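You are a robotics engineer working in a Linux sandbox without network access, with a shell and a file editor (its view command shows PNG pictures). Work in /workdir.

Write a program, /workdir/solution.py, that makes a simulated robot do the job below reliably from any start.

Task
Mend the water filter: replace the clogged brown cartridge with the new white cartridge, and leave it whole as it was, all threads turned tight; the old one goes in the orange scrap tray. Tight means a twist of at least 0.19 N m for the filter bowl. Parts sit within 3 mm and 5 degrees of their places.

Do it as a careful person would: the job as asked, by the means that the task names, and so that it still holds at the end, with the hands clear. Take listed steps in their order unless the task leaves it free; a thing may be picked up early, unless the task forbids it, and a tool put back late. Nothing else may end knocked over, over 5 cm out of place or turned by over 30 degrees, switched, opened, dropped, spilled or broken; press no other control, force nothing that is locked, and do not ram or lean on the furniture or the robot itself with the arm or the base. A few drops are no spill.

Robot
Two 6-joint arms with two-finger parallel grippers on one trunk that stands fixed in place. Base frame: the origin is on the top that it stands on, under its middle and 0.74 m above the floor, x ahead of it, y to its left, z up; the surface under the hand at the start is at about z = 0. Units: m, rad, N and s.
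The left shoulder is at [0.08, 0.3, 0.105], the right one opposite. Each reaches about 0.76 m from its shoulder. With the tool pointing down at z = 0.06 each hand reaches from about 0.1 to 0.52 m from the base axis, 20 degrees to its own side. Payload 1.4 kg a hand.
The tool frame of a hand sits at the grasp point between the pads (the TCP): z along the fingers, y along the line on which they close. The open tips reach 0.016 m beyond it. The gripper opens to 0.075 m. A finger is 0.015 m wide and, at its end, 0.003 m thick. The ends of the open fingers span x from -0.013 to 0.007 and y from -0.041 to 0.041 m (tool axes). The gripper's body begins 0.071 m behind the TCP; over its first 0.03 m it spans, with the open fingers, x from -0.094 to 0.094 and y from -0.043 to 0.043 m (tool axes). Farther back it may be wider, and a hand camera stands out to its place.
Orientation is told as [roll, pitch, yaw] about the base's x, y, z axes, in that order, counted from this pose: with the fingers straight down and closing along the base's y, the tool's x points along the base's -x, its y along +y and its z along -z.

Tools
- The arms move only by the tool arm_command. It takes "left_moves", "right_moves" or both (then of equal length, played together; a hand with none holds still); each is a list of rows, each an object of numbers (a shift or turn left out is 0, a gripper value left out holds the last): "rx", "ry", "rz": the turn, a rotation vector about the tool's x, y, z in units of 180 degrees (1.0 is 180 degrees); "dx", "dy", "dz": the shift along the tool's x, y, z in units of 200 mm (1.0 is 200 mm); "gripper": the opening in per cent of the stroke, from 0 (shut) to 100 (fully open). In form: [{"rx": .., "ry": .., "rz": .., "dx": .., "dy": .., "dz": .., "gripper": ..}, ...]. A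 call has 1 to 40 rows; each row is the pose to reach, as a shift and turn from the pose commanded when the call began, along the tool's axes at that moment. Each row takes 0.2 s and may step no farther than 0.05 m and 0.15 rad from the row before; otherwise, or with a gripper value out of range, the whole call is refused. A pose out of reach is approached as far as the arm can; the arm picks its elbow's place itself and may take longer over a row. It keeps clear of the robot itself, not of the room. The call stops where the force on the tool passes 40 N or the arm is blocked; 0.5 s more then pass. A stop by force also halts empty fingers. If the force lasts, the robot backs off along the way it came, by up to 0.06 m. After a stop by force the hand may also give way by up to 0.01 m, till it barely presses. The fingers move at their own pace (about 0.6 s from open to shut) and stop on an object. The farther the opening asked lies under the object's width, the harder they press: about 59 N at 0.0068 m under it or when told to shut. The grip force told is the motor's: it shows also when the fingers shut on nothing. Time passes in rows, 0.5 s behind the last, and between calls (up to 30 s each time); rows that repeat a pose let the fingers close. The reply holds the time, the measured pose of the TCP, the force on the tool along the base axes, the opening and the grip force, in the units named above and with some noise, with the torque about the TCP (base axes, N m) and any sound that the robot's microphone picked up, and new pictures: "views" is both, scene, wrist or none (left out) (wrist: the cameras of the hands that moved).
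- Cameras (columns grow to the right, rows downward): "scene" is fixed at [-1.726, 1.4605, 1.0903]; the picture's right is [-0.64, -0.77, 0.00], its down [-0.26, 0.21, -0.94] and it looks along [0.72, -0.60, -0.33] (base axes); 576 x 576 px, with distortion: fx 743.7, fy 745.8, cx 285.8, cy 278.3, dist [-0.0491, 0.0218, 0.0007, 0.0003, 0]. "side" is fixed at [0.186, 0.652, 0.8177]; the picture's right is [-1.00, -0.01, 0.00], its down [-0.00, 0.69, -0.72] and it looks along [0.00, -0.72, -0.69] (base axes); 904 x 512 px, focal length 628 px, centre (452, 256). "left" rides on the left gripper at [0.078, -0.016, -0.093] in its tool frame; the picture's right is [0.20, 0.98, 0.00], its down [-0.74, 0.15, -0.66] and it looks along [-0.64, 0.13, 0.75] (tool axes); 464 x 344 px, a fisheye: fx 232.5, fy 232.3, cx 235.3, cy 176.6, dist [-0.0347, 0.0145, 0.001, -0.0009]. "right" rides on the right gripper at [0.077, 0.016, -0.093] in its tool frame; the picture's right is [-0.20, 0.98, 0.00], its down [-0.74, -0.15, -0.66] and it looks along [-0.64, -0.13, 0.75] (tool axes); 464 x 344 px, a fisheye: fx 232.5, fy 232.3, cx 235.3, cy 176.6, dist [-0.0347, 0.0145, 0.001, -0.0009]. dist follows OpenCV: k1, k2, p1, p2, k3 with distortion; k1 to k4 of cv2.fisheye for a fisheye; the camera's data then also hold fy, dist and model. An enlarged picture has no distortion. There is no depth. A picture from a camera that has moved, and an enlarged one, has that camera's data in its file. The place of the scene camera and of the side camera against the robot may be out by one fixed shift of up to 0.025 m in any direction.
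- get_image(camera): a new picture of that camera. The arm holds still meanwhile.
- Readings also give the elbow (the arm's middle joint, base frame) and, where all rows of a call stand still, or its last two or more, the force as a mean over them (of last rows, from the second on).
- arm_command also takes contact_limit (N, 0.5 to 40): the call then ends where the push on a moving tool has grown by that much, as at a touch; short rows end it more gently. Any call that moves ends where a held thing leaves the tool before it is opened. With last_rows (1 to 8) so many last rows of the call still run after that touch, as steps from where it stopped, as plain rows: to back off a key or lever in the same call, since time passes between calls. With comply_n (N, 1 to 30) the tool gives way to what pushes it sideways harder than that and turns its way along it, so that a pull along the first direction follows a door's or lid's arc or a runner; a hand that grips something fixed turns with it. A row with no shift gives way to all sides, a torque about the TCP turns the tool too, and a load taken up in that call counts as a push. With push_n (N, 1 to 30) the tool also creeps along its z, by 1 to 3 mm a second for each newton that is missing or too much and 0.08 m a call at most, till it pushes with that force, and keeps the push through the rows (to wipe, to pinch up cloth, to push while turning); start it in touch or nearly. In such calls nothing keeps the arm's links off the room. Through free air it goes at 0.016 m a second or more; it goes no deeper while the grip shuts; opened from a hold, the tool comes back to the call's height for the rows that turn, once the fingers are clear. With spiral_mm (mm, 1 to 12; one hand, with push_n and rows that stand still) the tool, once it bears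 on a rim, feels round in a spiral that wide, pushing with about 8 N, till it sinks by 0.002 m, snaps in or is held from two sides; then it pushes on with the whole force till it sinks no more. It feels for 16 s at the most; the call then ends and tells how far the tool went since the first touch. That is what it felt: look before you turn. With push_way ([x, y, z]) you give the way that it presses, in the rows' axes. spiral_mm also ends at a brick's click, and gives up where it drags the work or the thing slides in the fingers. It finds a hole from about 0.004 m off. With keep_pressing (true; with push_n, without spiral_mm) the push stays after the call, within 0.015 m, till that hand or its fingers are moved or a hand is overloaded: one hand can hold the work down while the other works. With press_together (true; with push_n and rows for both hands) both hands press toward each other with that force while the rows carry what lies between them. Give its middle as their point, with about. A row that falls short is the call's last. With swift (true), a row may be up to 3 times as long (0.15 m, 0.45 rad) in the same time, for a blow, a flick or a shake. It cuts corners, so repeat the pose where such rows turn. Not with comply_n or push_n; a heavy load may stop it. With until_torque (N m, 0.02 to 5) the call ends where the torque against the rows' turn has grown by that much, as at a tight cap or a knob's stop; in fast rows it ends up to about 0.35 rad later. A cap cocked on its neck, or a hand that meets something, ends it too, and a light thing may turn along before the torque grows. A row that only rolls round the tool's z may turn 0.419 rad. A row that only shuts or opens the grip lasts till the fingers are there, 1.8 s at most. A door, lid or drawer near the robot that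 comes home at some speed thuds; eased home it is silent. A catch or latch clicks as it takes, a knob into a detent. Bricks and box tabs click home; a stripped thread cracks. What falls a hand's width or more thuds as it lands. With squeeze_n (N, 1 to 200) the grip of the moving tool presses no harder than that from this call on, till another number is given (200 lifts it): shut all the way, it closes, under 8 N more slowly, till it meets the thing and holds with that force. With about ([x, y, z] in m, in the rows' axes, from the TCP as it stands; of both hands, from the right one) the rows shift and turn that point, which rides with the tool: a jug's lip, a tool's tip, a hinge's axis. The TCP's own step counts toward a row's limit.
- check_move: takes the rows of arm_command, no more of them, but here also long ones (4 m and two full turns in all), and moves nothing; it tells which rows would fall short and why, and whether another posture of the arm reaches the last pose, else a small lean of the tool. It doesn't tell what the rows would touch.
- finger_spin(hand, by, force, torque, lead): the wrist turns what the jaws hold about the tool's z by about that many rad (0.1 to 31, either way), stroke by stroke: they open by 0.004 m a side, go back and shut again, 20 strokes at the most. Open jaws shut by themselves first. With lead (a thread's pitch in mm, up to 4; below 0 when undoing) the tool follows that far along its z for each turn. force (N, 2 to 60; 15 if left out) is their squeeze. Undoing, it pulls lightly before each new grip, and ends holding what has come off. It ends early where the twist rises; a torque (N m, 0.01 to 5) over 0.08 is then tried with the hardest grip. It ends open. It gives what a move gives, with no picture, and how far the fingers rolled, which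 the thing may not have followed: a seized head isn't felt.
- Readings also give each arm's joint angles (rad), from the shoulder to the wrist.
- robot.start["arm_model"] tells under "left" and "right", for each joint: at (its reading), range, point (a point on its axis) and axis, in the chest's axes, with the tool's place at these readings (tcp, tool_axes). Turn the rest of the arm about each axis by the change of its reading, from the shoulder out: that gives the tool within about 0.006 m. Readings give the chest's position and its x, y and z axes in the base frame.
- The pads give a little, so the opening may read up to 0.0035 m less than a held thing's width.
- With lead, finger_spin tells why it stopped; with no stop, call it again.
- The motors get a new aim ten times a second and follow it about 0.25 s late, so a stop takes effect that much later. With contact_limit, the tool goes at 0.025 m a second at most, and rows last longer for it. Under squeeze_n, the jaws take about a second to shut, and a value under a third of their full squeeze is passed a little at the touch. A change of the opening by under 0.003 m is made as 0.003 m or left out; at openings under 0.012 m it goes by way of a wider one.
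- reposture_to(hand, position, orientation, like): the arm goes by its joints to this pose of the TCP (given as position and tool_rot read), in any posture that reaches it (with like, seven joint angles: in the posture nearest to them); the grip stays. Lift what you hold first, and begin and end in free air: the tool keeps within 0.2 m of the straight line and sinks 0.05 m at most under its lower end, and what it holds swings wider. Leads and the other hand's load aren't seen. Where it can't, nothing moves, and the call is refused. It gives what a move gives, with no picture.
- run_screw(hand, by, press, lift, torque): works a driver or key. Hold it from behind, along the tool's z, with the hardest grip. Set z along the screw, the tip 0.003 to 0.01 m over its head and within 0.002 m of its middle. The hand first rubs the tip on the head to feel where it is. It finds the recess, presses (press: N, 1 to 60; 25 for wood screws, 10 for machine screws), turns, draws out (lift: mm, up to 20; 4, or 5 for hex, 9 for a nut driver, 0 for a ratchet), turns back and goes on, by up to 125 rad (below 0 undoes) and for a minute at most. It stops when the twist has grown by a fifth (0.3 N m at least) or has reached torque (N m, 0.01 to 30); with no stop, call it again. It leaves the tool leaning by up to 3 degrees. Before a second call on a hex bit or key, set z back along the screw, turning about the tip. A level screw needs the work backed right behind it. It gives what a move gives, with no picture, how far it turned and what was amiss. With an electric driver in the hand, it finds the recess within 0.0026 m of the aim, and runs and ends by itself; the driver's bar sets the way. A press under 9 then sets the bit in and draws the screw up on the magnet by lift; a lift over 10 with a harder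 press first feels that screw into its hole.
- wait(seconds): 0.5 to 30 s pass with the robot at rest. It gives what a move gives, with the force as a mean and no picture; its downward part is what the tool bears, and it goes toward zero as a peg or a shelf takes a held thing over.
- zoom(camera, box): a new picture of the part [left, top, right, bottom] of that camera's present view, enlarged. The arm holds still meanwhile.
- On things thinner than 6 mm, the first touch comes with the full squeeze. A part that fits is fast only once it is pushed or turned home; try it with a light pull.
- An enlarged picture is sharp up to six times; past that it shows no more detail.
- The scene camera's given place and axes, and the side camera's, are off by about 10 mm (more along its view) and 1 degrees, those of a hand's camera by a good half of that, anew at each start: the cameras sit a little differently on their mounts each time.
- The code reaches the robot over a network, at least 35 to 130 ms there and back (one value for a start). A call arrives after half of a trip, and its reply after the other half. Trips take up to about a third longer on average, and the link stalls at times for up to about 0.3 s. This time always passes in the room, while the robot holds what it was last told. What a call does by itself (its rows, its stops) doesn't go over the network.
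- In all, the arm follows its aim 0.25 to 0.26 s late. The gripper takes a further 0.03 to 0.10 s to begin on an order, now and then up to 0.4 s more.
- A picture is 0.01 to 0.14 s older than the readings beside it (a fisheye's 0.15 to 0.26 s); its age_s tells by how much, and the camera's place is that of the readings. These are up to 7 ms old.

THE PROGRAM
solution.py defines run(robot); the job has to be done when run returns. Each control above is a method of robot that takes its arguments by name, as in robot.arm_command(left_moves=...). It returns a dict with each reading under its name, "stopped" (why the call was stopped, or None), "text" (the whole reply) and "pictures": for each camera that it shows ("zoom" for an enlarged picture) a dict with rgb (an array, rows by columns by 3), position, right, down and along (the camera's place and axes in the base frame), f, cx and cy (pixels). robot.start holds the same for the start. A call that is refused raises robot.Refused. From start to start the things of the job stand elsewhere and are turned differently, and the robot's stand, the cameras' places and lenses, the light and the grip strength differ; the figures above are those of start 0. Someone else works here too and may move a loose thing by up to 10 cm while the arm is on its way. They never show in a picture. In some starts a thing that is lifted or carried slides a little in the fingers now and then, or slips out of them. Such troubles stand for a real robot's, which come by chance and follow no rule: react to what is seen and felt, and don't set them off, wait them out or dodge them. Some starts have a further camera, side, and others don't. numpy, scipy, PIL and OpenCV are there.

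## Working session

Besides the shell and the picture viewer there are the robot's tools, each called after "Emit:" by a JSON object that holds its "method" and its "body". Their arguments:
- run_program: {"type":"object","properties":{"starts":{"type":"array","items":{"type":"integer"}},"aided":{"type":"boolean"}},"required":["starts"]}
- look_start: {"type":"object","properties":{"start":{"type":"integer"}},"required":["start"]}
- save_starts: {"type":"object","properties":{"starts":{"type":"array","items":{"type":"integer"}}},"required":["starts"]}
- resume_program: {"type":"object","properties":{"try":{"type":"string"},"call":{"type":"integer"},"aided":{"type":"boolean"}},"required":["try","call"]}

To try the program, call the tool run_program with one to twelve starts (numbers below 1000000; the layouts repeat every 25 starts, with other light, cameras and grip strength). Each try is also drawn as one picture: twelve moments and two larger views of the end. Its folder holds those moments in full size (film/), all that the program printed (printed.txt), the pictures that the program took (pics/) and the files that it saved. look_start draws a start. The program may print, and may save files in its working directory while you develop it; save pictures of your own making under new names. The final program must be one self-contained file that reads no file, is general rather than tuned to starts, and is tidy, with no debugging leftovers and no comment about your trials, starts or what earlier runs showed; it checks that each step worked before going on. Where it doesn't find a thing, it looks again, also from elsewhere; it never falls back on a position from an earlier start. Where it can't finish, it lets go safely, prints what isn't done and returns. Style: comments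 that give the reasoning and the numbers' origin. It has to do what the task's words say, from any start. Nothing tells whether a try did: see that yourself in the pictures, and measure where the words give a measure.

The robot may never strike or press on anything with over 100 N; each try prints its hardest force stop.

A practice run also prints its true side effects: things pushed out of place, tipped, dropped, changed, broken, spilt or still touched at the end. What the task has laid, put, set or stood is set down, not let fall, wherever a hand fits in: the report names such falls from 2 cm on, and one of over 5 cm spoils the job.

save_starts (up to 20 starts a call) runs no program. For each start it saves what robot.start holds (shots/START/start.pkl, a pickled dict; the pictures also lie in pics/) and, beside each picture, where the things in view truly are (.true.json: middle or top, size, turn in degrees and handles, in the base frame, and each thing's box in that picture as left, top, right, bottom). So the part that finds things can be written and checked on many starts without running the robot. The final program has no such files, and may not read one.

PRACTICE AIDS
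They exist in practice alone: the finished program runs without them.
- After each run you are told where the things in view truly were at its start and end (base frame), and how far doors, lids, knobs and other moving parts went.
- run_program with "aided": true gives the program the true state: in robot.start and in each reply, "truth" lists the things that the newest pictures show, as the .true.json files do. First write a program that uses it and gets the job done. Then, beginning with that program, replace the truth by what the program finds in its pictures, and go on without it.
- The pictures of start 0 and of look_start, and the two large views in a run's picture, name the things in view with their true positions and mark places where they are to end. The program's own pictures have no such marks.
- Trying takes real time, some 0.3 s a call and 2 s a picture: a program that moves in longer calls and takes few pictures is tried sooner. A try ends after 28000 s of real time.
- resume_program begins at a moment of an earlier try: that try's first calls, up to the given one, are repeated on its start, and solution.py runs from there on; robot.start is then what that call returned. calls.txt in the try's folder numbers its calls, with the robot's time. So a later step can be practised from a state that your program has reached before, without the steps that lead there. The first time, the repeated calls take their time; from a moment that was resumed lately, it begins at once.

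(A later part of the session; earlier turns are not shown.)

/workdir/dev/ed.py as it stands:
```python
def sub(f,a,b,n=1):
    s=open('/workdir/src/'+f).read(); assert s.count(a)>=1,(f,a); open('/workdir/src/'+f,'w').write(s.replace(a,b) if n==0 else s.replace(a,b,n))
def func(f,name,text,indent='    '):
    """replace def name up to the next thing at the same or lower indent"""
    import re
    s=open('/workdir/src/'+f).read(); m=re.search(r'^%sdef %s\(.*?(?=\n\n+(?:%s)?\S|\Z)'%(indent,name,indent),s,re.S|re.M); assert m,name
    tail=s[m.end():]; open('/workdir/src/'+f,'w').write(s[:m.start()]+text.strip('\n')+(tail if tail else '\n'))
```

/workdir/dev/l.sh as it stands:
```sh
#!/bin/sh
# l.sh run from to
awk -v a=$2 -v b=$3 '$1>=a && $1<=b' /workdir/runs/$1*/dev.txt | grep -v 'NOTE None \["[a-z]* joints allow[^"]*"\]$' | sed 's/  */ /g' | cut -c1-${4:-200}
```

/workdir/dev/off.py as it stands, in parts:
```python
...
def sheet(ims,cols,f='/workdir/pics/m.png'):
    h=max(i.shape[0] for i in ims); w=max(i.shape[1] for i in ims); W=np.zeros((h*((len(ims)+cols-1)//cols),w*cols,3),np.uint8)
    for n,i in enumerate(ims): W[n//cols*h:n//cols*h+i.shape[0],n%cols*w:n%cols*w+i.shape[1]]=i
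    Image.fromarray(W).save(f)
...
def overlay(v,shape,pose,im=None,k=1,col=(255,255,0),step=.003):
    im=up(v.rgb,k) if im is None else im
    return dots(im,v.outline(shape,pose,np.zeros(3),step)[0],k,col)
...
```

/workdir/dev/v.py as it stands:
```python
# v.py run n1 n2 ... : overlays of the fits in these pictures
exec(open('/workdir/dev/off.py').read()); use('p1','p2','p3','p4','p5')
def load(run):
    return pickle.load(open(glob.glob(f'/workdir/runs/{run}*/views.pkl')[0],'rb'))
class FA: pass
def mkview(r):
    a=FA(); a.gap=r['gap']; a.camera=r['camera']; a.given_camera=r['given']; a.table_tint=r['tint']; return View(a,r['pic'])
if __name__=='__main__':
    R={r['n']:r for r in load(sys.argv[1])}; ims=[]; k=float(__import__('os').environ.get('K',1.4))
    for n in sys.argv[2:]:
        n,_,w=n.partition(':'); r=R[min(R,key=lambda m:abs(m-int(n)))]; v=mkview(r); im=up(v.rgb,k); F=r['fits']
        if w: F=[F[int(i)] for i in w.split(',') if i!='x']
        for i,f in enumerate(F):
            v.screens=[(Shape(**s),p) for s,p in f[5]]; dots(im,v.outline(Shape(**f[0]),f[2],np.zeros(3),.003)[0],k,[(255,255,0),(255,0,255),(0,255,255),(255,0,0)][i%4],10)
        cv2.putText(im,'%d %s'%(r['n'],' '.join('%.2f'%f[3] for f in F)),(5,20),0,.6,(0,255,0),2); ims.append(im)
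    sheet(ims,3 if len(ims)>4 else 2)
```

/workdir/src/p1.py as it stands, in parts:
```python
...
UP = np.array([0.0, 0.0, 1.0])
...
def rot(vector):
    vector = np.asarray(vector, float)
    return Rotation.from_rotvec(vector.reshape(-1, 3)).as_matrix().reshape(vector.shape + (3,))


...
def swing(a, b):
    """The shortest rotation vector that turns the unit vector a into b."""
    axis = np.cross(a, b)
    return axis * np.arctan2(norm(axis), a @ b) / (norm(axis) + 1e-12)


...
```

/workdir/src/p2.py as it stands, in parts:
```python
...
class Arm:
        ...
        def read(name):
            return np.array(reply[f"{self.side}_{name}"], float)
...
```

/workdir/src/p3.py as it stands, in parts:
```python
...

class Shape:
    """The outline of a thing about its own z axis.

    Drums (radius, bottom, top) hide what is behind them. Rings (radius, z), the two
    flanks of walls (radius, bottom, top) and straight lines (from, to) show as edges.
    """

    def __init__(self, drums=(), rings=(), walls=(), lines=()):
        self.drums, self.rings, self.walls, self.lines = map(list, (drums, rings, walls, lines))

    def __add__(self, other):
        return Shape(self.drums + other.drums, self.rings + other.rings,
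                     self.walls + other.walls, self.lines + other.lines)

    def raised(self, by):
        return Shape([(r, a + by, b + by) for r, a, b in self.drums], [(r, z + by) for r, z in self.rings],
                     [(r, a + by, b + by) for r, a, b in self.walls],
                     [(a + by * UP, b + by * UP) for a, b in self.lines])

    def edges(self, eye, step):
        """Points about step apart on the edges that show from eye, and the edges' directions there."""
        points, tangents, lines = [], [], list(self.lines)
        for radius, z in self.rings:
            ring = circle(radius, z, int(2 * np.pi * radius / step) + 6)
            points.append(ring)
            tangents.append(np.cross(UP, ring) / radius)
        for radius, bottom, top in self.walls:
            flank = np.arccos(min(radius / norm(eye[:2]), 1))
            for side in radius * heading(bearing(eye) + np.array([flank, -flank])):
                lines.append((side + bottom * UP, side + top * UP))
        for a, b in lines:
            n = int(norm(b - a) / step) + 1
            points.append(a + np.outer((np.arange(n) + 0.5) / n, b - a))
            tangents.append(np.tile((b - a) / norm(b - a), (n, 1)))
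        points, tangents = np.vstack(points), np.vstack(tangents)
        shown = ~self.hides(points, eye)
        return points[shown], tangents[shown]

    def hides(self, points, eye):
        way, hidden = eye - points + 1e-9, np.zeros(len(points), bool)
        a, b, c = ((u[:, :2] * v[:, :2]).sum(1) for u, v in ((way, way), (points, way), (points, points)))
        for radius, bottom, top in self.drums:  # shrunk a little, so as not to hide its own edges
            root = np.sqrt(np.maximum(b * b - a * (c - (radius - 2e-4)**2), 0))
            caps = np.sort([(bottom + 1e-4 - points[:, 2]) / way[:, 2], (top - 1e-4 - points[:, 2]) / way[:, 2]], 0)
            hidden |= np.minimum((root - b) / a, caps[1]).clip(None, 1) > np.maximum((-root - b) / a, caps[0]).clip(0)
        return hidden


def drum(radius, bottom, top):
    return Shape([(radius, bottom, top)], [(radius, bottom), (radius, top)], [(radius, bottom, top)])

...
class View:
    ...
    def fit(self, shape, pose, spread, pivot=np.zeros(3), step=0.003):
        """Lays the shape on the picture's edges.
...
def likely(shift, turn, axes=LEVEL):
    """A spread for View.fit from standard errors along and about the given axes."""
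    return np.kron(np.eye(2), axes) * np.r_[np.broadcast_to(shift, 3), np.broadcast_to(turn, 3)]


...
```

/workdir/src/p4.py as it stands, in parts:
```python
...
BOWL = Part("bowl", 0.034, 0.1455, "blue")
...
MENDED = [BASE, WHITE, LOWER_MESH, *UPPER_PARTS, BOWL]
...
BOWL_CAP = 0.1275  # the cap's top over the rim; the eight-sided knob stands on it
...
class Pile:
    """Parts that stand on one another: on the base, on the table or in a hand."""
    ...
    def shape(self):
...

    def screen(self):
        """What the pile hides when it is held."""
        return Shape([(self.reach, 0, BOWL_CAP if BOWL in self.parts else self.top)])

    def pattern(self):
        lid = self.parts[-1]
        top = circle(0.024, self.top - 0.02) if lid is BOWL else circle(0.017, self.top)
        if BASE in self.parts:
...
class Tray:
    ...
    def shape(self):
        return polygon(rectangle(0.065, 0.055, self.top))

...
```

View /workdir/pics/m.png

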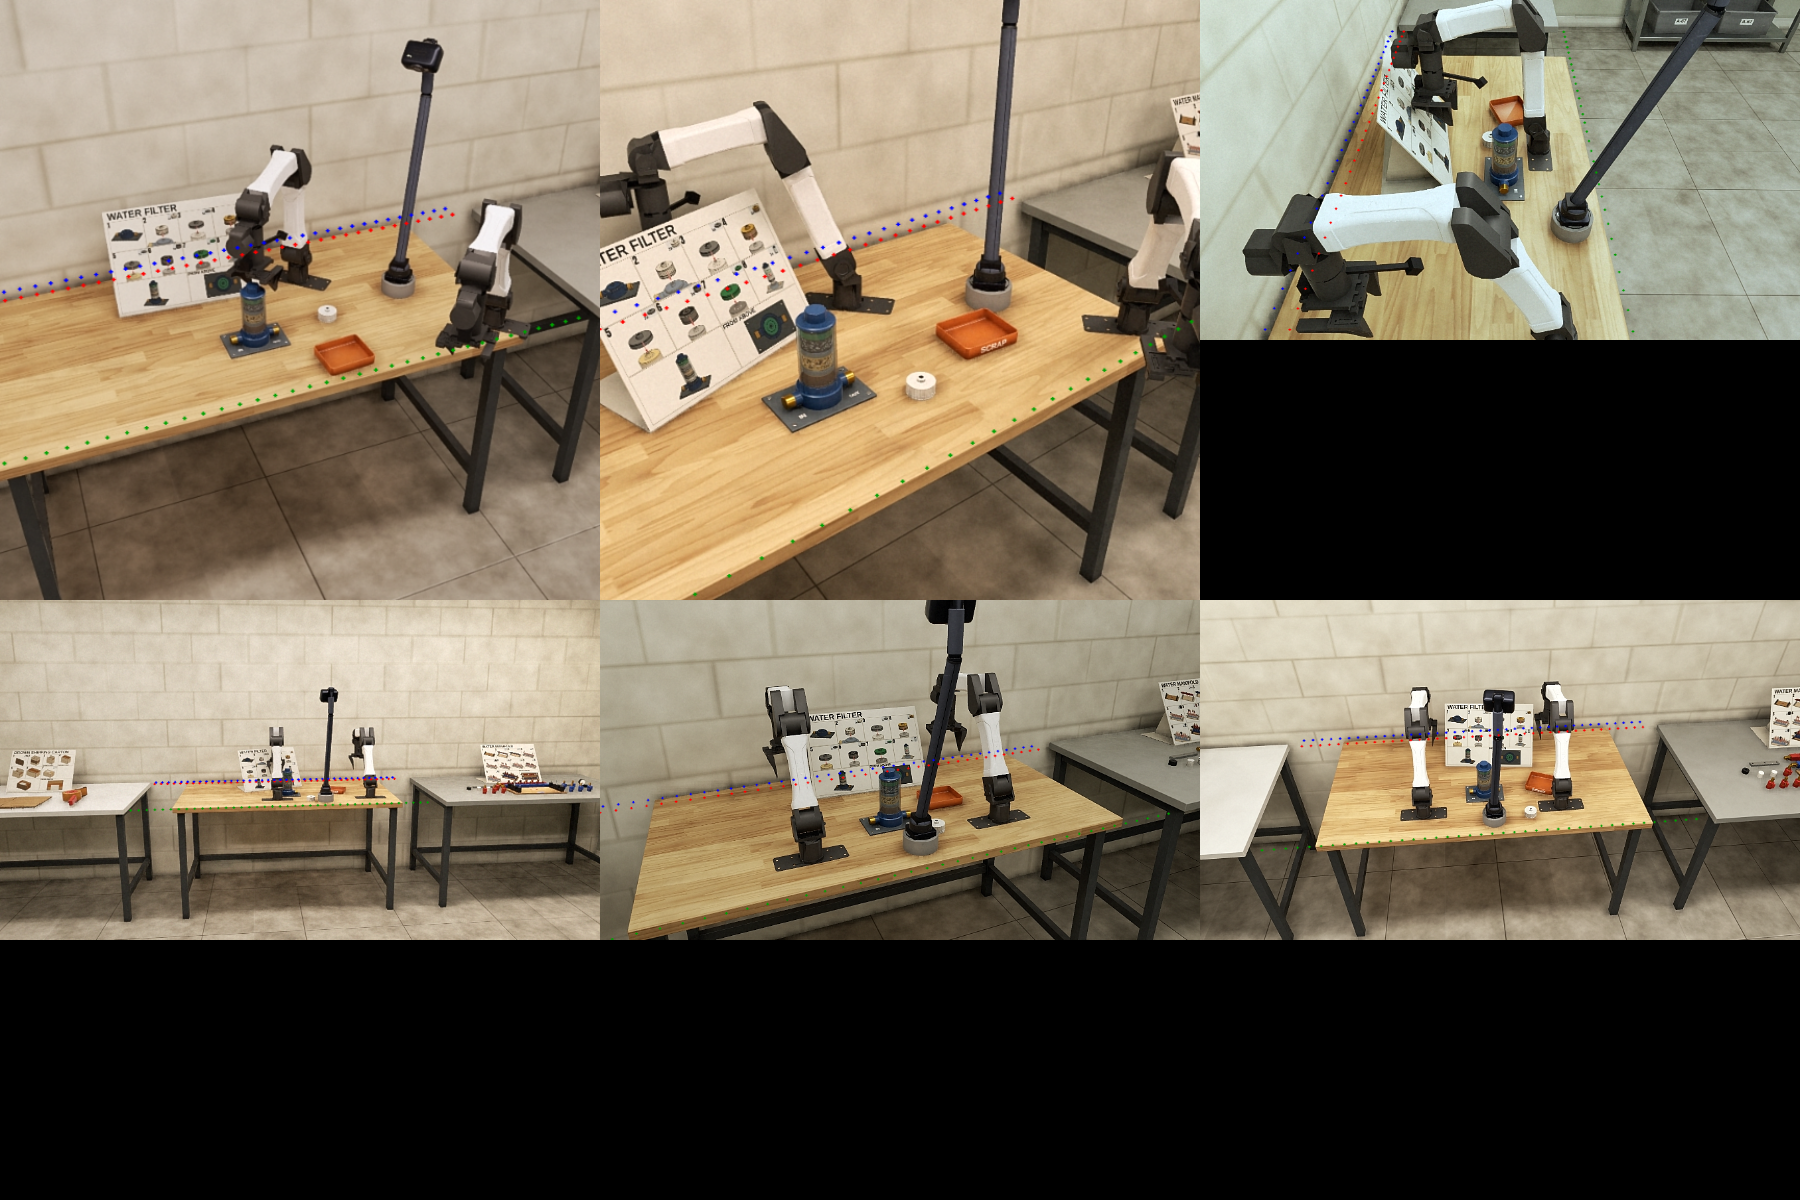

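```bash
cd /workdir && sh dev/l.sh 029_start25 520 534 170 | grep -v "LOOK"; echo;  sh dev/l.sh 029_start25 645 684 170 | grep -v "measure_load" | sed 's/LOOK.*\(bowl([^)]*)\).*/LOOK \1/'
```

```text
 520 688.6 . r n4 p [122.2 143.4 86.7] aim-p [-0.7 2.0 1.6] [0.5 -0.4 0.0] F [0.9 2. 1.3] T [-60.0 30.0 30.0] gap 74.5 Y-44/73
 521 688.6 fit 0.83 L0.37 at [127.2 168.4 6.5] moved [2.2 1.1 1.3] lean [-3.0 -1.8] <- follow
 522 690.2 . r n4 p [125.8 154.5 65.7] aim-p [0.3 2.0 -0.1] [0.2 -0.5 0.2] F [-0.2 0.8 0.8] T [-60.0 40.0 0.0] gap 74.5 Y-44/73
 523 690.2 fit 0.81 L0.36 at [128.4 167.5 5.8] moved [1.2 -0.9 -0.7] lean [-3.2 -2.0] <- follow
 524 691.8 . r n4 p [127.4 162.2 47.9] aim-p [0.2 2.0 -0.9] [0.5 -0.5 0.1] F [-0.8 -1.1 2.1] T [-60.0 30.0 0.0] gap 74.5 Y-44/73
 525 691.8 fit 0.71 L0.35 at [126.9 167.4 5.6] moved [-1.5 -0.1 -0.2] lean [-3.3 -2.3] <- follow
 526 693.0 . r n2 p [124.8 161.4 43.8] aim-p [-1.6 3.8 5.4] [1.0 -0.0 -0.4] F [0.6 5.4 0.2] T [-70.0 -50.0 20.0] gap 74.5 Y-44/73
 527 693.0 fit 0.69 L0.35 at [124.6 167.8 7.3] moved [-2.3 0.4 1.7] lean [-3.3 -2.5] <- follow
 528 694.2 . r n2 p [122.2 162.9 47.9] aim-p [-0.7 -0.6 4.2] [0.1 -0.0 -0.4] F [ 0.8 0.8 -2.8] T [70.0 30.0 50.0] gap 74.5 Y-44/73
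 529 694.2 fit 0.70 L0.35 at [125.3 167.7 7.5] moved [0.7 -0.2 0.2] lean [-3.4 -2.6] <- follow
 530 695.4 . r n2 p [123.9 162.1 50.8] aim-p [-1.0 0.8 1.1] [0.1 0.1 0.3] F [ 0. 2.5 -1.5] T [-10.0 -40.0 -30.0] gap 74.5 Y-44/73
 531 695.4 fit 0.70 L0.35 at [127.1 167.8 7.4] moved [1.8 0.1 -0.1] lean [-3.2 -2.5] <- follow
 532 696.6 . r n2 p [126.2 163.6 51.2] aim-p [-1.2 -0.6 -2.1] [-0.5 0.2 0.8] F [-1.5 -5.4 -1.3] T [0.0 -20.0 -70.0] gap 74.5 Y-44/73
 533 696.6 fit 0.73 L0.35 at [127.7 167.0 6.2] moved [0.6 -0.8 -1.1] lean [-3.2 -2.4] <- follow
 533 696.6 ! TROUBLE the right hand stays 0.0031 m off its place at the white cartridge
 533 696.6 ! TROUBLE the right hand stays 0.0031 m off its place at the white cartridge
 533 696.6 > recover
 533 696.6 > withdraw right
 534 697.6 . r n1 p [126.2 163.6 51.7] aim-p [-1.1 0.2 -0.3] [-0.2 -0.1 0.1] F [-0.9 -2.2 -2.3] T [40.0 20.0 -10.0] gap 74.5 Y-44/73

 645 811.6 . l n3 p [167.3 -179.0 177.7] aim-p [1.1 -3.0 6.7] [-1.0 -0.5 -0.4] F [-0.1 -3.7 1.2] T [180.0 60.0 30.0] gap 66.9 Y-80/166
 646 811.6 LOOK l tray(141 -470 14 t0) brow(137 -473 20 t180) whit(166 -172 60 t5) mesh(166 -172 78 t5) resi(167 -174 95 t5) mesh(167 -176 112 t5) carb(168 -178 130 t5) t
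 646 811.6 fit 0.58 L0.38 at [171.9 -191.1 8.0] moved [-0.7 0.3 3.3] lean [-1.4 2.2] <- follow
 647 812.9 . l n2 p [166.4 -181.0 185.9] aim-p [1.2 0.7 1.5] [0.3 -0.4 0.0] F [ 0.9 -4.5 1.2] T [140.0 90.0 -10.0] gap 66.9 Y-80/174
 648 812.9 LOOK l tray(141 -470 14 t0) brow(137 -473 20 t180) whit(166 -173 61 t8) mesh(167 -174 79 t8) resi(168 -177 96 t8) mesh(169 -179 113 t8) carb(169 -182 131 t8) t
 648 812.9 fit 0.52 L0.30 at [170.3 -192.1 10.5] moved [-1.6 -1.1 2.5] lean [-1.1 1.8] <- follow
 648 812.9 > centre left filter 0.0781 0.0020
 649 814.5 . l n4 p [167.8 -184.3 165.9] aim-p [0.1 1.1 -5.1] [0.4 0.5 0.2] F [-0.6 1.8 2.3] T [220.0 40.0 -50.0] gap 66.9 Y-80/155
 650 814.5 LOOK l tray(141 -470 14 t0) brow(137 -473 20 t180) whit(166 -173 62 t9) mesh(167 -175 79 t9) resi(168 -178 96 t9) mesh(169 -181 113 t9) carb(170 -183 131 t9) t
 650 814.5 fit 0.39 L0.31 at [167.9 -192.6 11.5] moved [-2.4 -0.5 1.0] lean [-0.6 1.7] <- follow
 651 815.8 . l n2 p [166.9 -183.9 161.0] aim-p [-1.2 0.6 3.2] [-0.0 0.5 0.1] F [ 0.6 -4. 0.8] T [180.0 10.0 -20.0] gap 66.9 Y-78/149
 652 815.8 LOOK l tray(141 -470 14 t0) brow(137 -473 20 t180) whit(165 -172 60 t6) mesh(166 -173 78 t6) resi(166 -175 95 t6) mesh(167 -177 113 t6) carb(167 -180 130 t6) t
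 652 815.8 fit 0.51 L0.24 at [167.4 -187.4 10.8] moved [-0.4 5.2 -0.7] lean [-0.5 0.9] <- follow
 652 815.8 > centre left filter 0.0525 0.0010
 653 817.5 . l n4 p [165.7 -178.0 129.8] aim-p [-0.3 -2.3 8.7] [-1.9 0.3 -0.2] F [ 0.5 -1.6 -0.3] T [220.0 30.0 0.0] gap 66.9 Y-78/118
 654 817.5 LOOK l tray(141 -470 14 t0) brow(137 -473 20 t180) whit(165 -171 60 t4) mesh(166 -172 77 t4) resi(166 -174 95 t4) mesh(167 -175 112 t4) bowl(167 -178 118 t5 y-
 654 817.5 fit 0.54 L0.27 at [166.1 -184.4 12.3] moved [-1.3 3.0 1.5] lean [-0.3 1.3] <- follow
 655 818.8 . l n2 p [166.2 -177.0 138.7] aim-p [-1.7 0.0 1.7] [0.0 0.6 0.1] F [ 0.2 -3.8 -1. ] T [180.0 20.0 -20.0] gap 66.9 Y-78/127
 656 818.8 LOOK l tray(141 -470 14 t0) brow(137 -473 20 t180) whit(166 -172 61 t7) mesh(166 -174 78 t7) resi(167 -176 96 t7) mesh(168 -178 113 t7) bowl(168 -178 127 t2 y-
 656 818.8 fit 0.43 L0.50 at [166.0 -181.2 11.9] moved [-0.1 3.2 -0.4] lean [-0.7 2.3] <- follow
 657 820.1 . l n2 p [165.0 -172.6 138.6] aim-p [-0.9 1.7 0.5] [0.3 0.3 0.7] F [ 0.8 -3.1 0.3] T [150.0 60.0 -70.0] gap 66.9 Y-78/127
 658 820.1 LOOK l tray(141 -470 14 t0) brow(137 -473 20 t180) whit(165 -171 58 t0) mesh(165 -170 76 t0) resi(165 -171 93 t0) mesh(165 -171 111 t0) bowl(167 -173 127 t1 y-
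 658 820.1 fit 0.79 L0.26 at [166.4 -181.5 12.3] moved [0.3 -0.3 0.4] lean [-0.7 2.4] <- follow
 659 821.4 . l n2 p [165.3 -172.0 138.0] aim-p [-1.3 4.2 -2.1] [1.4 0.5 0.8] F [ 0.6 -3.9 -0.5] T [110.0 30.0 -30.0] gap 66.9 Y-78/127
 660 821.4 LOOK l tray(141 -470 14 t0) brow(137 -473 20 t180) whit(165 -171 58 t0) mesh(165 -170 76 t0) resi(165 -171 93 t0) mesh(165 -171 111 t0) bowl(167 -173 127 t0 y-
 660 821.4 fit 0.79 L0.26 at [166.6 -181.2 12.3] moved [0.3 0.3 0.0] lean [-0.7 2.4] <- follow
 661 822.6 . l n2 p [164.7 -172.1 140.0] aim-p [-0.4 3.8 -2.5] [1.2 0.3 0.6] F [-0.9 1.6 -4. ] T [-60.0 10.0 -90.0] gap 66.9 Y-78/129
 662 822.6 LOOK l tray(141 -470 14 t0) brow(137 -473 20 t180) whit(165 -171 58 t0) mesh(165 -170 76 t0) resi(166 -171 93 t0) mesh(166 -171 111 t0) carb(166 -171 128 t0) b
 662 822.6 fit 0.77 L0.27 at [165.6 -181.4 12.0] moved [-1.0 -0.3 -0.3] lean [-0.6 2.3] <- follow
 662 822.6 ! TROUBLE the left hand stays 0.0036 m off its place at the filter
 662 822.6 ! TROUBLE the left hand stays 0.0036 m off its place at the filter
 662 822.6 > recover
 663 826.1 . l n13 p [160.9 -165.6 257.8] aim-p [-0.1 1.1 -6.4] [2.2 0.1 -0.2] F [-1. 5.1 -5.4] T [-70.0 50.0 30.0] gap 66.9 Y-77/248
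 663 826.1 STEP ['bas+whi+low+res+upp+car+str'] ['bow', None]
 663 826.1 > stack left filter -1.6719
 665 828.3 . l n6 p [164.3 -163.9 251.2] aim-p [-1.2 -3.7 1.5] [-0.3 -0.2 -0.7] F [ 0.1 -4.7 0.5] T [80.0 20.0 10.0] gap 66.9 Y-86/240
 666 828.3 LOOK l tray(141 -470 14 t0) brow(137 -473 20 t180) whit(165 -171 58 t0) mesh(165 -170 76 t0) resi(166 -170 93 t0) mesh(166 -170 111 t0) carb(166 -169 128 t0) t
 666 828.3 fit 0.57 L0.08 at [157.6 -165.3 10.5] moved [-5.5 11.2 10.5] lean [2.0 0.2] <- find
 666 828.3 > centre left filter 0.1805 0.0030
 667 829.7 . l n3 p [169.3 -159.8 268.7] aim-p [-3.4 1.9 -7.0] [2.2 1.2 -0.3] F [-1.5 2.8 -4.6] T [-50.0 -70.0 20.0] gap 66.9 Y-87/259
 668 829.7 LOOK l tray(141 -470 14 t0) brow(137 -473 20 t180) whit(165 -171 58 t0) mesh(165 -170 76 t0) resi(166 -170 93 t0) mesh(166 -170 111 t0) carb(166 -169 128 t0) t
 668 829.7 fit 0.64 L0.11 at [161.1 -168.6 15.3] moved [3.4 -3.4 4.8] lean [2.0 -0.0] <- follow
 668 829.7 > centre left filter 0.1549 0.0020
 669 831.4 . l n4 p [168.7 -161.7 240.3] aim-p [-0.9 -2.9 1.1] [-0.5 0.4 -0.2] F [ 1.1 -0.3 0.9] T [70.0 -30.0 -20.0] gap 66.9 Y-87/231
 670 831.4 LOOK l tray(141 -470 14 t0) brow(137 -473 20 t180) whit(165 -171 58 t0) mesh(165 -170 76 t0) resi(166 -170 93 t0) mesh(166 -170 111 t0) carb(166 -169 128 t0) t
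 670 831.4 fit 0.65 L0.15 at [160.4 -169.6 15.7] moved [-0.6 -0.9 0.3] lean [1.9 -0.1] <- follow
 671 832.8 . l n2 p [169.1 -164.0 242.5] aim-p [0.1 -2.1 0.6] [-0.1 -0.3 0.2] F [-1.3 3.4 -4.9] T [40.0 -10.0 -20.0] gap 66.9 Y-87/232
 672 832.8 LOOK l tray(141 -470 14 t0) brow(137 -473 20 t180) whit(165 -171 58 t0) mesh(165 -170 76 t0) resi(166 -170 93 t0) mesh(166 -170 111 t0) carb(166 -169 128 t0) t
 672 832.8 fit 0.45 L0.14 at [160.2 -169.3 14.6] moved [-0.2 0.3 -1.1] lean [2.0 0.0] <- follow
 672 832.8 > centre left filter 0.1293 0.0020
 673 834.5 . l n4 p [168.3 -171.4 230.4] aim-p [-2.0 7.1 -12.3] [3.0 0.7 0.4] F [ 0.7 -1.5 5.2] T [30.0 70.0 -40.0] gap 66.6 Y-87/221
 674 834.5 LOOK l tray(141 -470 14 t0) brow(137 -473 20 t180) whit(165 -171 58 t1) mesh(165 -170 76 t1) resi(166 -174 97 t9) mesh(166 -176 114 t10) carb(166 -180 131 t10)
 674 834.5 fit 0.57 L0.15 at [158.6 -172.4 21.1] moved [-1.7 -3.1 6.5] lean [2.2 -0.4] <- follow
 675 836.0 . l n3 p [166.6 -164.3 218.3] aim-p [-0.2 -2.2 1.6] [-0.2 -0.2 0.6] F [-1.8 3.6 -3.8] T [-90.0 -10.0 -70.0] gap 66.6 Y-87/208
 676 836.0 LOOK l tray(141 -470 14 t0) brow(137 -473 20 t180) whit(165 -169 59 t2) mesh(165 -167 77 t2) resi(165 -166 94 t3) mesh(165 -165 111 t3) carb(165 -164 129 t3) t
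 676 836.0 fit 0.47 L0.15 at [159.5 -175.3 25.1] moved [1.0 -2.9 4.0] lean [2.2 -0.7] <- follow
 677 837.2 . l n2 p [166.8 -167.9 221.4] aim-p [0.3 -3.2 3.3] [-0.8 -0.4 0.3] F [-1.7 4.9 -5.4] T [-90.0 10.0 -40.0] gap 66.6 Y-87/212
 678 837.2 LOOK l tray(141 -470 14 t0) brow(137 -473 20 t180) whit(165 -169 58 t1) mesh(165 -168 76 t1) resi(165 -167 93 t1) mesh(165 -167 111 t1) carb(165 -166 128 t1) t
 678 837.2 fit 0.61 L0.16 at [159.7 -178.2 28.0] moved [0.2 -2.9 2.9] lean [2.0 -0.8] <- follow
 679 838.5 . l n2 p [167.4 -173.3 225.6] aim-p [0.6 -4.7 5.5] [-1.5 -0.7 0.2] F [-1.3 4.5 -3.5] T [-60.0 -20.0 -40.0] gap 66.6 Y-87/215
 680 838.5 LOOK l tray(141 -470 14 t0) brow(137 -473 20 t180) whit(165 -169 58 t0) mesh(165 -169 76 t0) resi(165 -168 93 t0) mesh(165 -168 111 t0) carb(165 -167 128 t0) t
 680 838.5 fit 0.60 L0.13 at [159.8 -181.3 36.0] moved [0.1 -3.2 8.1] lean [1.9 -1.2] <- follow
 681 839.8 . l n2 p [165.6 -178.0 234.6] aim-p [0.2 -0.9 1.1] [-0.1 -0.0 0.3] F [-1.9 4.9 -3.9] T [-80.0 30.0 -40.0] gap 66.6 Y-87/225
 682 839.8 LOOK l tray(141 -470 14 t0) brow(137 -473 20 t180) whit(165 -169 58 t0) mesh(165 -169 76 t0) resi(165 -168 93 t0) mesh(165 -168 111 t0) carb(165 -167 128 t0) t
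 682 839.8 fit 0.53 L0.12 at [159.0 -186.2 42.9] moved [-0.8 -4.8 6.8] lean [1.9 -1.4] <- follow
 682 839.8 ! TROUBLE the left hand stays 0.0084 m off its place at the filter
 682 839.8 ! TROUBLE the left hand stays 0.0084 m off its place at the filter
 682 839.8 > recover
 683 841.6 . l n4 p [162.9 -164.9 246.4] aim-p [1.0 -3.6 8.0] [-2.0 -1.5 -0.3] F [ 2.5 -5. 2.5] T [90.0 110.0 0.0] gap 66.6 Y-86/235
 683 841.6 STEP ['bas+whi+low+res+upp+car+str'] ['bow', None]
 683 841.6 > stack left filter -1.1911
```

```bash
cd /workdir && sh dev/l.sh 029_start25 627 645 250 | grep -v "measure_load" | sed 's/LOOK.*\(bowl([^)]*)\).*/LOOK \1/' | cut -c1-150; python3 dev/v.py 029_start25 630 636 642 650 666 672
```

```text
 627 795.0 . l n3 p [257.1 57.5 122.2] aim-p [1.2 0.9 0.9] [0.1 0.0 0.5] F [ 1.3 -0.7 -4.7] T [-50.0 -60.0 -40.0] gap 66.9 Y-44/115
 627 795.0 > recover
 627 795.0 STEP ['bas+whi+low+res+upp+car+str'] ['bow', None]
 627 795.0 > stack left filter -1.5151
 629 800.0 . l n20 p [158.0 -165.8 256.6] aim-p [2.6 -0.7 -2.8] [0.2 -0.5 0.1] F [-1.7 5.1 -5.4] T [-60.0 -10.0 40.0] gap 66.9 Y-81/246
 630 800.0 LOOK bowl(161 -166 246 t1 y-81)
 630 800.0 fit 0.59 L0.16 at [171.6 -184.3 -3.2] moved [9.2 -10.3 -3.2] lean [-1.8 1.7] <- find
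 630 800.0 > centre left filter 0.1805 0.0030
 631 801.3 . l n2 p [160.5 -168.3 248.5] aim-p [3.7 -6.6 3.3] [-1.5 -0.7 -0.1] F [ 0. 3.4 -2.2] T [50.0 50.0 10.0] gap 66.9 Y-81/238
 632 801.3 LOOK bowl(163 -169 238 t2 y-81)
 632 801.3 fit 0.63 L0.17 at [171.5 -185.0 -3.8] moved [-0.1 -0.7 -0.6] lean [-1.8 1.8] <- follow
 633 802.6 . l n2 p [164.0 -171.9 248.2] aim-p [-0.0 -3.1 0.8] [-0.7 0.1 -0.2] F [-0.4 -0.8 0.6] T [100.0 20.0 60.0] gap 66.9 Y-81/238
 634 802.6 LOOK bowl(165 -173 238 t2 y-81)
 634 802.6 fit 0.58 L0.13 at [173.4 -185.1 -4.1] moved [1.9 -0.1 -0.3] lean [-1.8 1.8] <- follow
 634 802.6 > centre left filter 0.1549 0.0020
 635 804.2 . l n4 p [166.1 -173.0 221.0] aim-p [0.1 -1.9 5.3] [-1.2 -0.2 -0.5] F [ 0.9 -6. 1.5] T [120.0 20.0 70.0] gap 66.9 Y-81/209
 636 804.2 LOOK bowl(167 -174 210 t2 y-81)
 636 804.2 fit 0.45 L0.26 at [174.2 -190.1 1.0] moved [0.8 -5.0 5.1] lean [-1.8 1.5] <- follow
 637 805.5 . l n2 p [164.5 -178.7 229.8] aim-p [0.2 0.1 -2.3] [0.8 0.0 -0.3] F [-2.1 6. -5.9] T [-50.0 10.0 50.0] gap 66.9 Y-81/219
 638 805.5 LOOK bowl(167 -179 219 t2 y-81)
 638 805.5 fit 0.57 L0.21 at [173.2 -192.4 3.7] moved [-1.1 -2.3 2.7] lean [-1.8 1.2] <- follow
 639 806.9 . l n2 p [166.4 -182.5 232.9] aim-p [0.5 1.7 -3.5] [0.9 0.1 0.7] F [-1.1 5.2 -3.8] T [-40.0 20.0 -10.0] gap 66.9 Y-81/222
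 640 806.9 LOOK bowl(169 -183 222 t2 y-81)
 640 806.9 fit 0.61 L0.19 at [173.4 -192.7 6.7] moved [0.2 -0.2 3.1] lean [-1.6 1.1] <- follow
 640 806.9 > centre left filter 0.1293 0.0020
 641 808.4 . l n3 p [168.1 -182.3 208.4] aim-p [0.0 -2.3 2.3] [-1.1 0.0 0.2] F [ 1.4 -5.9 0.8] T [140.0 -10.0 -20.0] gap 66.9 Y-80/196
 642 808.4 LOOK bowl(169 -183 196 t3 y-80)
 642 808.4 fit 0.59 L0.34 at [173.1 -191.9 6.7] moved [-0.3 0.8 -0.0] lean [-1.3 1.2] <- follow
 642 808.4 > centre left filter 0.1037 0.0020
 643 810.1 . l n4 p [167.7 -181.6 184.5] aim-p [0.9 -3.5 1.9] [-1.5 -0.4 -0.1] F [ 0.1 -3.4 1.5] T [160.0 20.0 -20.0] gap 66.9 Y-80/173
 644 810.1 LOOK bowl(169 -182 173 t5 y-80)
 644 810.1 fit 0.57 L0.36 at [172.6 -191.4 4.8] moved [-0.4 0.5 -1.9] lean [-1.3 1.9] <- follow
 645 811.6 . l n3 p [167.3 -179.0 177.7] aim-p [1.1 -3.0 6.7] [-1.0 -0.5 -0.4] F [-0.1 -3.7 1.2] T [180.0 60.0 30.0] gap 66.9 Y-80/166
```

View /workdir/pics/m.png

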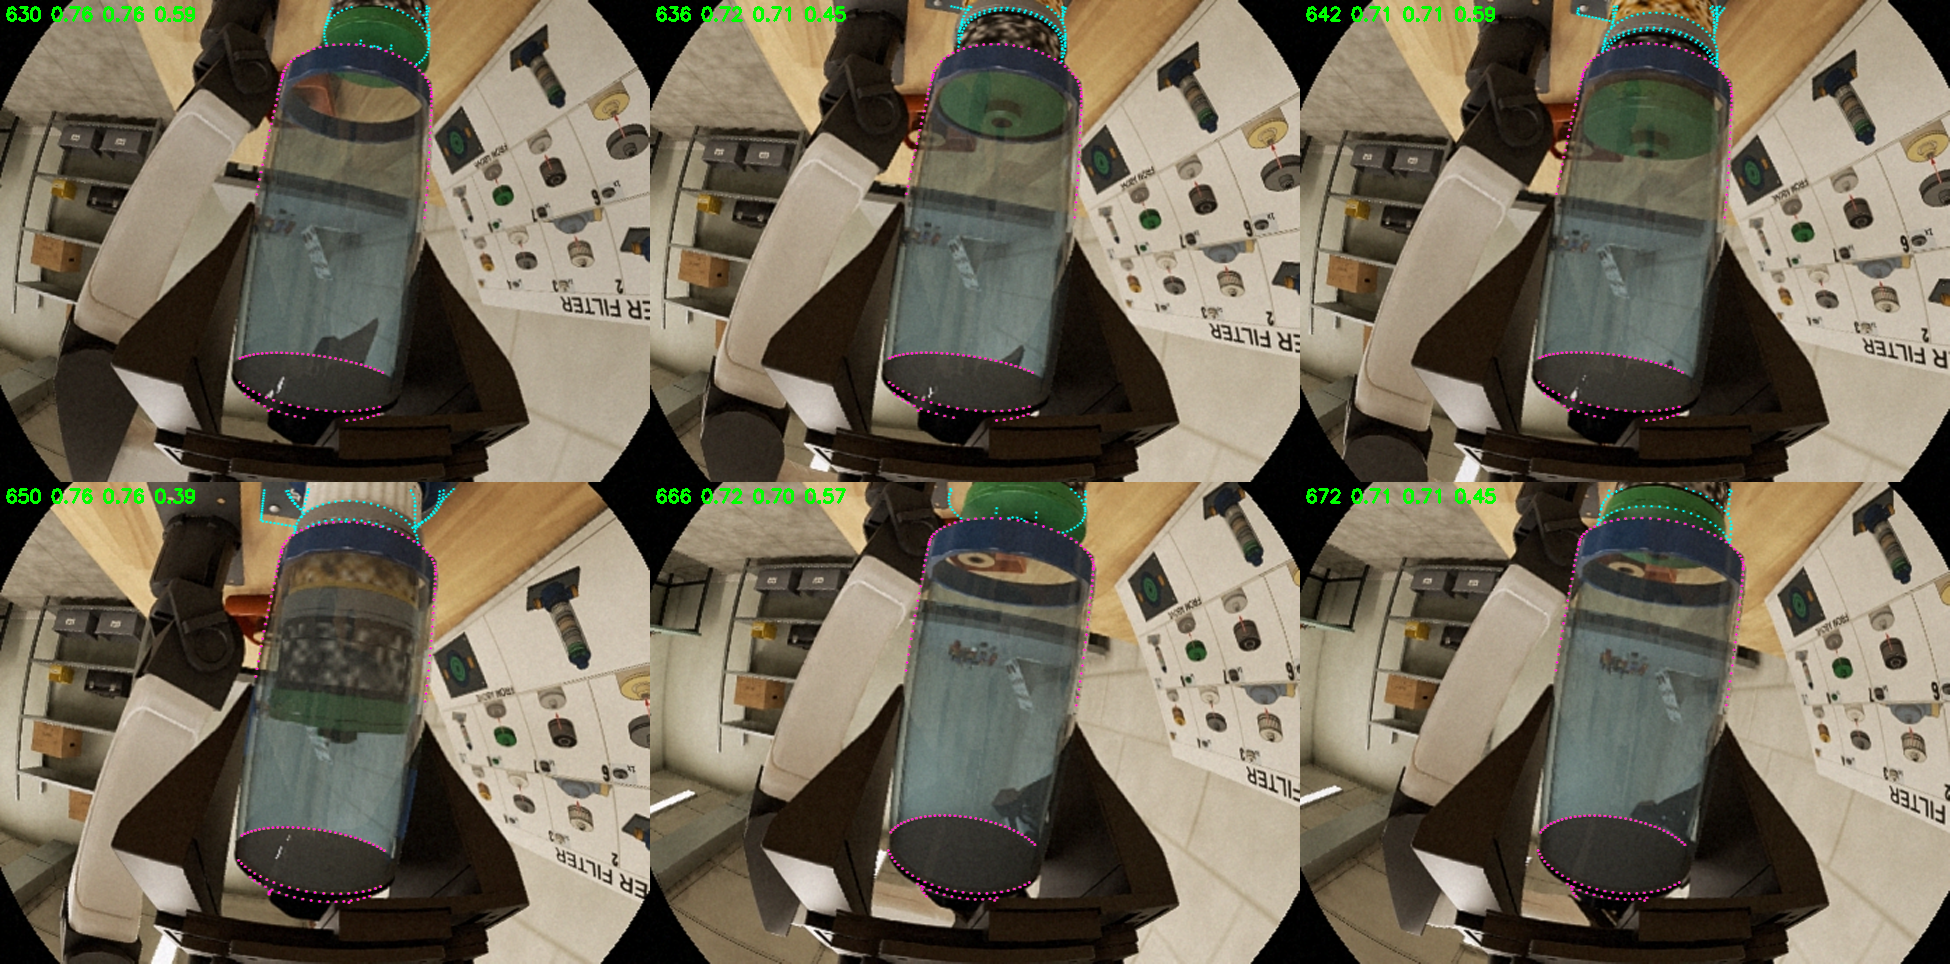

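```bash
cd /workdir && cat > /tmp/e.py <<'E'
exec(open('/workdir/dev/ed.py').read())
s=open('/workdir/src/p3.py').read()
a=s.index('class Shape:'); b=s.index('    def edges(')
s=s[:a]+'''class Shape:
    """The outline of a thing about its own z axis.

    Drums and open tubes (radius, bottom, top) hide what is behind them. Rings (radius, z), the
    two flanks of walls (radius, bottom, top) and straight lines (from, to) show as edges.
    """

    def __init__(self, drums=(), rings=(), walls=(), lines=(), tubes=()):
        self.drums, self.rings, self.walls, self.lines, self.tubes = map(list, (drums, rings, walls, lines, tubes))

    def __add__(self, other):
        return Shape(**{kind: items + vars(other)[kind] for kind, items in vars(self).items()})

    def raised(self, by):
        drums, walls, tubes = ([(r, a + by, b + by) for r, a, b in items] for items in (self.drums, self.walls, self.tubes))
        return Shape(drums, [(r, z + by) for r, z in self.rings], walls, [(a + by * UP, b + by * UP) for a, b in self.lines], tubes)

'''+s[b:]
open('/workdir/src/p3.py','w').write(s)
func('p3.py','hides','''
    def hides(self, points, eye):
        way, hidden = eye - points + 1e-9, np.zeros(len(points), bool)
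        a, b, c = ((u[:, :2] * v[:, :2]).sum(1) for u, v in ((way, way), (points, way), (points, points)))
        for k, (radius, bottom, top) in enumerate(self.drums + self.tubes):  # shrunk a little, not to hide its own edges
            root = np.sqrt(np.maximum(b * b - a * (c - (radius - 2e-4)**2), 0))
            near, far = (-root - b) / a, (root - b) / a
            caps = np.sort([(bottom + 1e-4 - points[:, 2]) / way[:, 2], (top - 1e-4 - points[:, 2]) / way[:, 2]], 0).clip(0, 1)
            through = (k >= len(self.drums)) & (near < caps[0]) & (caps[1] < far)
            hidden |= (np.minimum(far, caps[1]) > np.maximum(near, caps[0])) & ~through
        return hidden
''')
func('p4.py','screen','''
    def screen(self):
        """What the pile hides when it is held. The bowl is clear but for its collar and its cap."""
        if BOWL in self.parts:
            return Shape([(0.035, 0.12, BOWL_CAP)], tubes=[(0.0345, -0.001, 0.013), (0.0295, -0.001, 0.013)])
        return Shape([(self.reach, 0, self.top)])
''')
E
python3 /tmp/e.py; cat > dev/b8.py <<'E'
import sys; argv=sys.argv[1:]; __name__='x'; exec(open('/workdir/dev/v.py').read())
import re
def stages(run):
    L=open(glob.glob(f'/workdir/runs/{run}*/dev.txt')[0]).read().split('\n'); out=[]
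    for i,l in enumerate(L):
        if "STEP ['bas+whi+low+res+upp+car+str']" in l and "'bow'" in l.split('] [')[1]:
            out.append((int(l.split()[0]),next(int(m.split()[0]) for m in L[i+1:] if 'STEP' in m or 'END' in m)))
    return out
P=Pile(MENDED[:-1]); B=Pile([BOWL]); ims=[]
for run in argv:
  R=load(run)
  for a,b in stages(run):
    seen=None; print(run,a)
    for r in R:
        if not(a<r['n']<b) or len(r['fits'])<3: continue
        v=mkview(r); F=r['fits']; held=F[F[1][3]>F[0][3]+.06][2]; v.screens=[(Shape(**s),p) for s,p in F[2][5][:-1]]+[(B.screen(),held)]
        s=v.fit(P.shape(),F[2][1],F[2][6],*F[2][7]) if seen is None else v.fit(P.shape(),seen,likely(.003,.012),P.pivot)
        seen=s.pose; T={t['name']:t for t in r['truth'] if 'centre' in t}; top=T.get('top strainer'); tb=T['filter bowl']
        def off(sn): 
            lev=rot(swing(sn[1][:,2],UP)); return lev@(raised(held,.073)[0]-raised(sn,.146)[0])*1000
        if not top: continue
        tr=(np.array(tb['centre'])-top['centre'])*1000
        print(r['n'],'true',tr.round(),'t%d/%d'%(tb['tilt'],top['tilt']),'old err',(off(F[2][2])-tr).round(1),'%.2f L%.2f'%F[2][3:5],' new err',(off(seen)-tr).round(1),'%.2f L%.2f'%s[1:])
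        if len(ims)<9 and r['n']%4==2: ims.append(overlay(v,P.shape(),seen,k=1.2))
sheet(ims,3)
E
python3 dev/b8.py 029_start25 029_start31 029_start34 026_start7 026_start3
```

```text
029_start25 627
630 true [ -6.   4. 100.] t1/0 old err [ 1.3  1.9 14.2] 0.59 L0.16  new err [ 1.4  3.7 15.8] 0.62 L0.15
632 true [-4.  1. 92.] t2/0 old err [ 1.2  2.8 14.3] 0.63 L0.17  new err [ 1.5  4.7 16. ] 0.65 L0.17
634 true [-2. -3. 92.] t2/0 old err [ 0.7  3.3 14.4] 0.58 L0.13  new err [ 1.2  5.  15.9] 0.62 L0.13
636 true [ 0. -4. 64.] t2/0 old err [-0.5  9.9 10. ] 0.45 L0.26  new err [ 0.1 11.7 11.4] 0.42 L0.30
638 true [-1. -4. 72.] t2/4 old err [-0.6  7.9  7.6] 0.57 L0.21  new err [1.6 4.7 4.3] 0.54 L0.31
640 true [ 0. -4. 74.] t2/5 old err [-0.6  4.8  5.9] 0.61 L0.19  new err [0.9 1.7 2.9] 0.65 L0.28
642 true [ 0. -5. 48.] t3/4 old err [-0.   5.2  6.9] 0.59 L0.34  new err [2.1 0.9 1.8] 0.50 L0.59
644 true [ 1. -5. 26.] t5/3 old err [-1.3  3.3  7.2] 0.57 L0.36  new err [ 0.1 -3.6 -2.8] 0.53 L0.75
646 true [ 0.  0. 19.] t2/5 old err [ 0.1 -0.4  5.4] 0.58 L0.38  new err [ 1.3 -5.6 -2.3] 0.59 L0.81
648 true [-1.  3. 26.] t1/8 old err [ 0.6 -2.8  3.2] 0.52 L0.30  new err [  6.2 -12.3  -1.2] 0.42 L0.65
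650 true [-1.  1.  7.] t3/9 old err [ 2.9 -3.2  1.5] 0.39 L0.31  new err [ 4.8 -7.6 -3.3] 0.42 L0.72
652 true [ 0. -4.  1.] t7/6 old err [ 0.8 -1.1  3.4] 0.51 L0.24  new err [ 1.7 -2.1 -0.6] 0.58 L0.67
654 true [ -1.   0. -29.] t5/4 old err [ 1.4 -2.7  1. ] 0.54 L0.27  new err [ 0.9 -3.3 -0.3] 0.61 L0.87
656 true [ -1.   3. -21.] t2/7 old err [  2.8 -10.7   2.5] 0.43 L0.50  new err [ 0.2 -2.1 -1.5] 0.58 L1.00
658 true [  1.  -2. -19.] t1/0 old err [-0.7 -0.7  0.4] 0.79 L0.26  new err [-2.1  4.6  2.3] 0.52 L0.82
660 true [  1.  -2. -19.] t0/0 old err [-0.6 -0.4 -0.1] 0.79 L0.26  new err [-0.2 -0.1  0.1] 0.71 L0.89
662 true [  1.  -1. -17.] t0/0 old err [-0.3 -1.3 -0. ] 0.77 L0.27  new err [ 0.3 -1.6 -0.1] 0.73 L0.86
029_start25 663
666 true [-2.  2. 94.] t2/0 old err [-0.6 -7.7  1.6] 0.57 L0.08  new err [ 0.7 -7.1  2.2] 0.55 L0.07
668 true [  3.   7. 113.] t3/0 old err [-4.9 -3.8 -4.8] 0.64 L0.11  new err [-3.9 -2.7 -4.7] 0.69 L0.10
670 true [ 3.  5. 85.] t5/0 old err [-2.9 -3.2 -5. ] 0.65 L0.15  new err [-1.7 -2.7 -5. ] 0.59 L0.19
672 true [ 5.  3. 86.] t4/0 old err [-4.8 -4.  -3.2] 0.45 L0.14  new err [-2.8 -2.7 -3.9] 0.49 L0.19
674 true [ 4. 10. 72.] t2/10 old err [ -3.4 -13.7  -7.4] 0.57 L0.15  new err [ -1.3 -15.2  -3.5] 0.45 L0.24
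676 true [ 4. -3. 61.] t6/3 old err [ -4.9  10.  -13.3] 0.47 L0.15  new err [-2.2  3.8 -1.3] 0.41 L0.33
678 true [ 4. -3. 66.] t6/1 old err [ -4.4   9.7 -17.6] 0.61 L0.16  new err [-1.9  3.9 -0.3] 0.57 L0.17
680 true [ 5. -8. 69.] t6/0 old err [ -3.8  13.6 -24.7] 0.60 L0.13  new err [-2.2  5.2  0.2] 0.53 L0.22
682 true [  3. -12.  78.] t6/0 old err [ -3.2  19.  -31.6] 0.53 L0.12  new err [-1.9  0.4 -0.1] 0.65 L0.19
029_start25 683
686 true [ 0.  9. 95.] t1/0 old err [-2.   2.7  7.3] 0.60 L0.09  new err [-3.8  0.1 12.5] 0.42 L0.08
688 true [ 0. -2. 98.] t2/0 old err [-2.1  2.1  2.3] 0.90 L0.08  new err [-4.1 -0.2 10.7] 0.42 L0.09
690 true [  2.   0. 101.] t2/0 old err [-1.7  1.5  2.1] 0.95 L0.09  new err [-4.8  0.9  3.4] 0.68 L0.08
692 true [ 2.  2. 76.] t3/0 old err [-1.9  0.5  1.3] 0.71 L0.12  new err [-3.  -2.   0.6] 0.55 L0.17
694 true [ 3. -1. 81.] t2/0 old err [-2.6  1.9  0.9] 0.76 L0.17  new err [-2.7 -1.4 -0.6] 0.72 L0.21
696 true [ 3. -2. 56.] t2/0 old err [-1.9  2.7  1.8] 0.60 L0.17  new err [-1.4 -0.1 -0.7] 0.56 L0.35
698 true [ 2. -3. 29.] t2/0 old err [-1.6  1.9  1.6] 0.56 L0.09  new err [ 0.2 -0.8 -0.6] 0.74 L0.36
700 true [ 3. -2.  2.] t1/0 old err [-0.6  0.   0.2] 0.85 L0.20  new err [-0.5 -0.9 -0. ] 0.74 L0.62
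702 true [ 0. -1.  2.] t1/0 old err [ 0.5 -0.7  0.6] 0.82 L0.21  new err [ 0.4 -1.5  0.5] 0.77 L0.62
704 true [  0.  -1. -19.] t1/0 old err [0.3 1.2 0.3] 0.84 L0.32  new err [ 0.3  0.2 -0.1] 0.72 L0.92
706 true [  0.  -1. -33.] t0/0 old err [0.1 1.  0.5] 0.83 L0.38  new err [-0.   0.2  0.1] 0.71 L0.99
029_start31 446
449 true [ -3.   1. 105.] t1/0 old err [ 0.7 -1.4  2. ] 0.74 L0.40  new err [ 0.9 -1.7  0.8] 0.73 L0.47
451 true [-2.  3. 78.] t1/0 old err [ 1.4 -1.3 -0. ] 0.68 L0.56  new err [ 0.7 -1.   0.9] 0.72 L0.67
453 true [-1.  1. 83.] t1/0 old err [ 0.9 -1.6 -0.6] 0.70 L0.51  new err [ 0.5 -1.5 -0.4] 0.75 L0.62
455 true [ 0.  0. 58.] t1/0 old err [ 0.9 -0.2 -1.4] 0.68 L0.58  new err [ 0.4 -0.  -0.9] 0.71 L0.79
457 true [ 0.  1. 33.] t1/0 old err [ 0.6 -1.4 -1.6] 0.73 L0.55  new err [ 0.4 -1.1 -0.5] 0.69 L0.90
459 true [0. 0. 7.] t0/0 old err [ 1.1 -1.2 -0.9] 0.78 L0.49  new err [ 1.1 -0.7 -0.3] 0.67 L1.04
461 true [0. 1. 6.] t1/0 old err [ 1.4 -2.1 -0.3] 0.77 L0.49  new err [ 1.5 -1.7  0.1] 0.68 L1.04
463 true [-1.  2.  6.] t1/0 old err [ 1.4 -1.3 -1.4] 0.75 L0.46  new err [ 1.4 -0.9 -0.6] 0.65 L1.01
465 true [  0.  -1. -19.] t1/0 old err [ 0.1  1.4 -2.3] 0.69 L0.52  new err [ 0.1  1.  -1.7] 0.58 L1.30
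467 true [ -1.  -1. -18.] t1/0 old err [ 1.8 -1.  -0.8] 0.70 L0.54  new err [ 1.6 -1.5 -1.2] 0.61 L1.27
469 true [ -1.   0. -20.] t1/0 old err [ 1.4  0.2 -0.9] 0.72 L0.52  new err [ 0.9 -0.1 -0.9] 0.60 L1.28
471 true [ -1.  -1. -33.] t0/0 old err [ 1.5 -0.1 -0.1] 0.70 L0.55  new err [ 1.1 -0.7 -0.7] 0.65 L1.27
029_start34 600Traceback (most recent call last):
  File "/workdir/dev/b8.py", line 18, in <module>
    seen=s.pose; T={t['name']:t for t in r['truth'] if 'centre' in t}; top=T.get('top strainer'); tb=T['filter bowl']
                                                                                                     ~^^^^^^^^^^^^^^^
KeyError: 'filter bowl'
```

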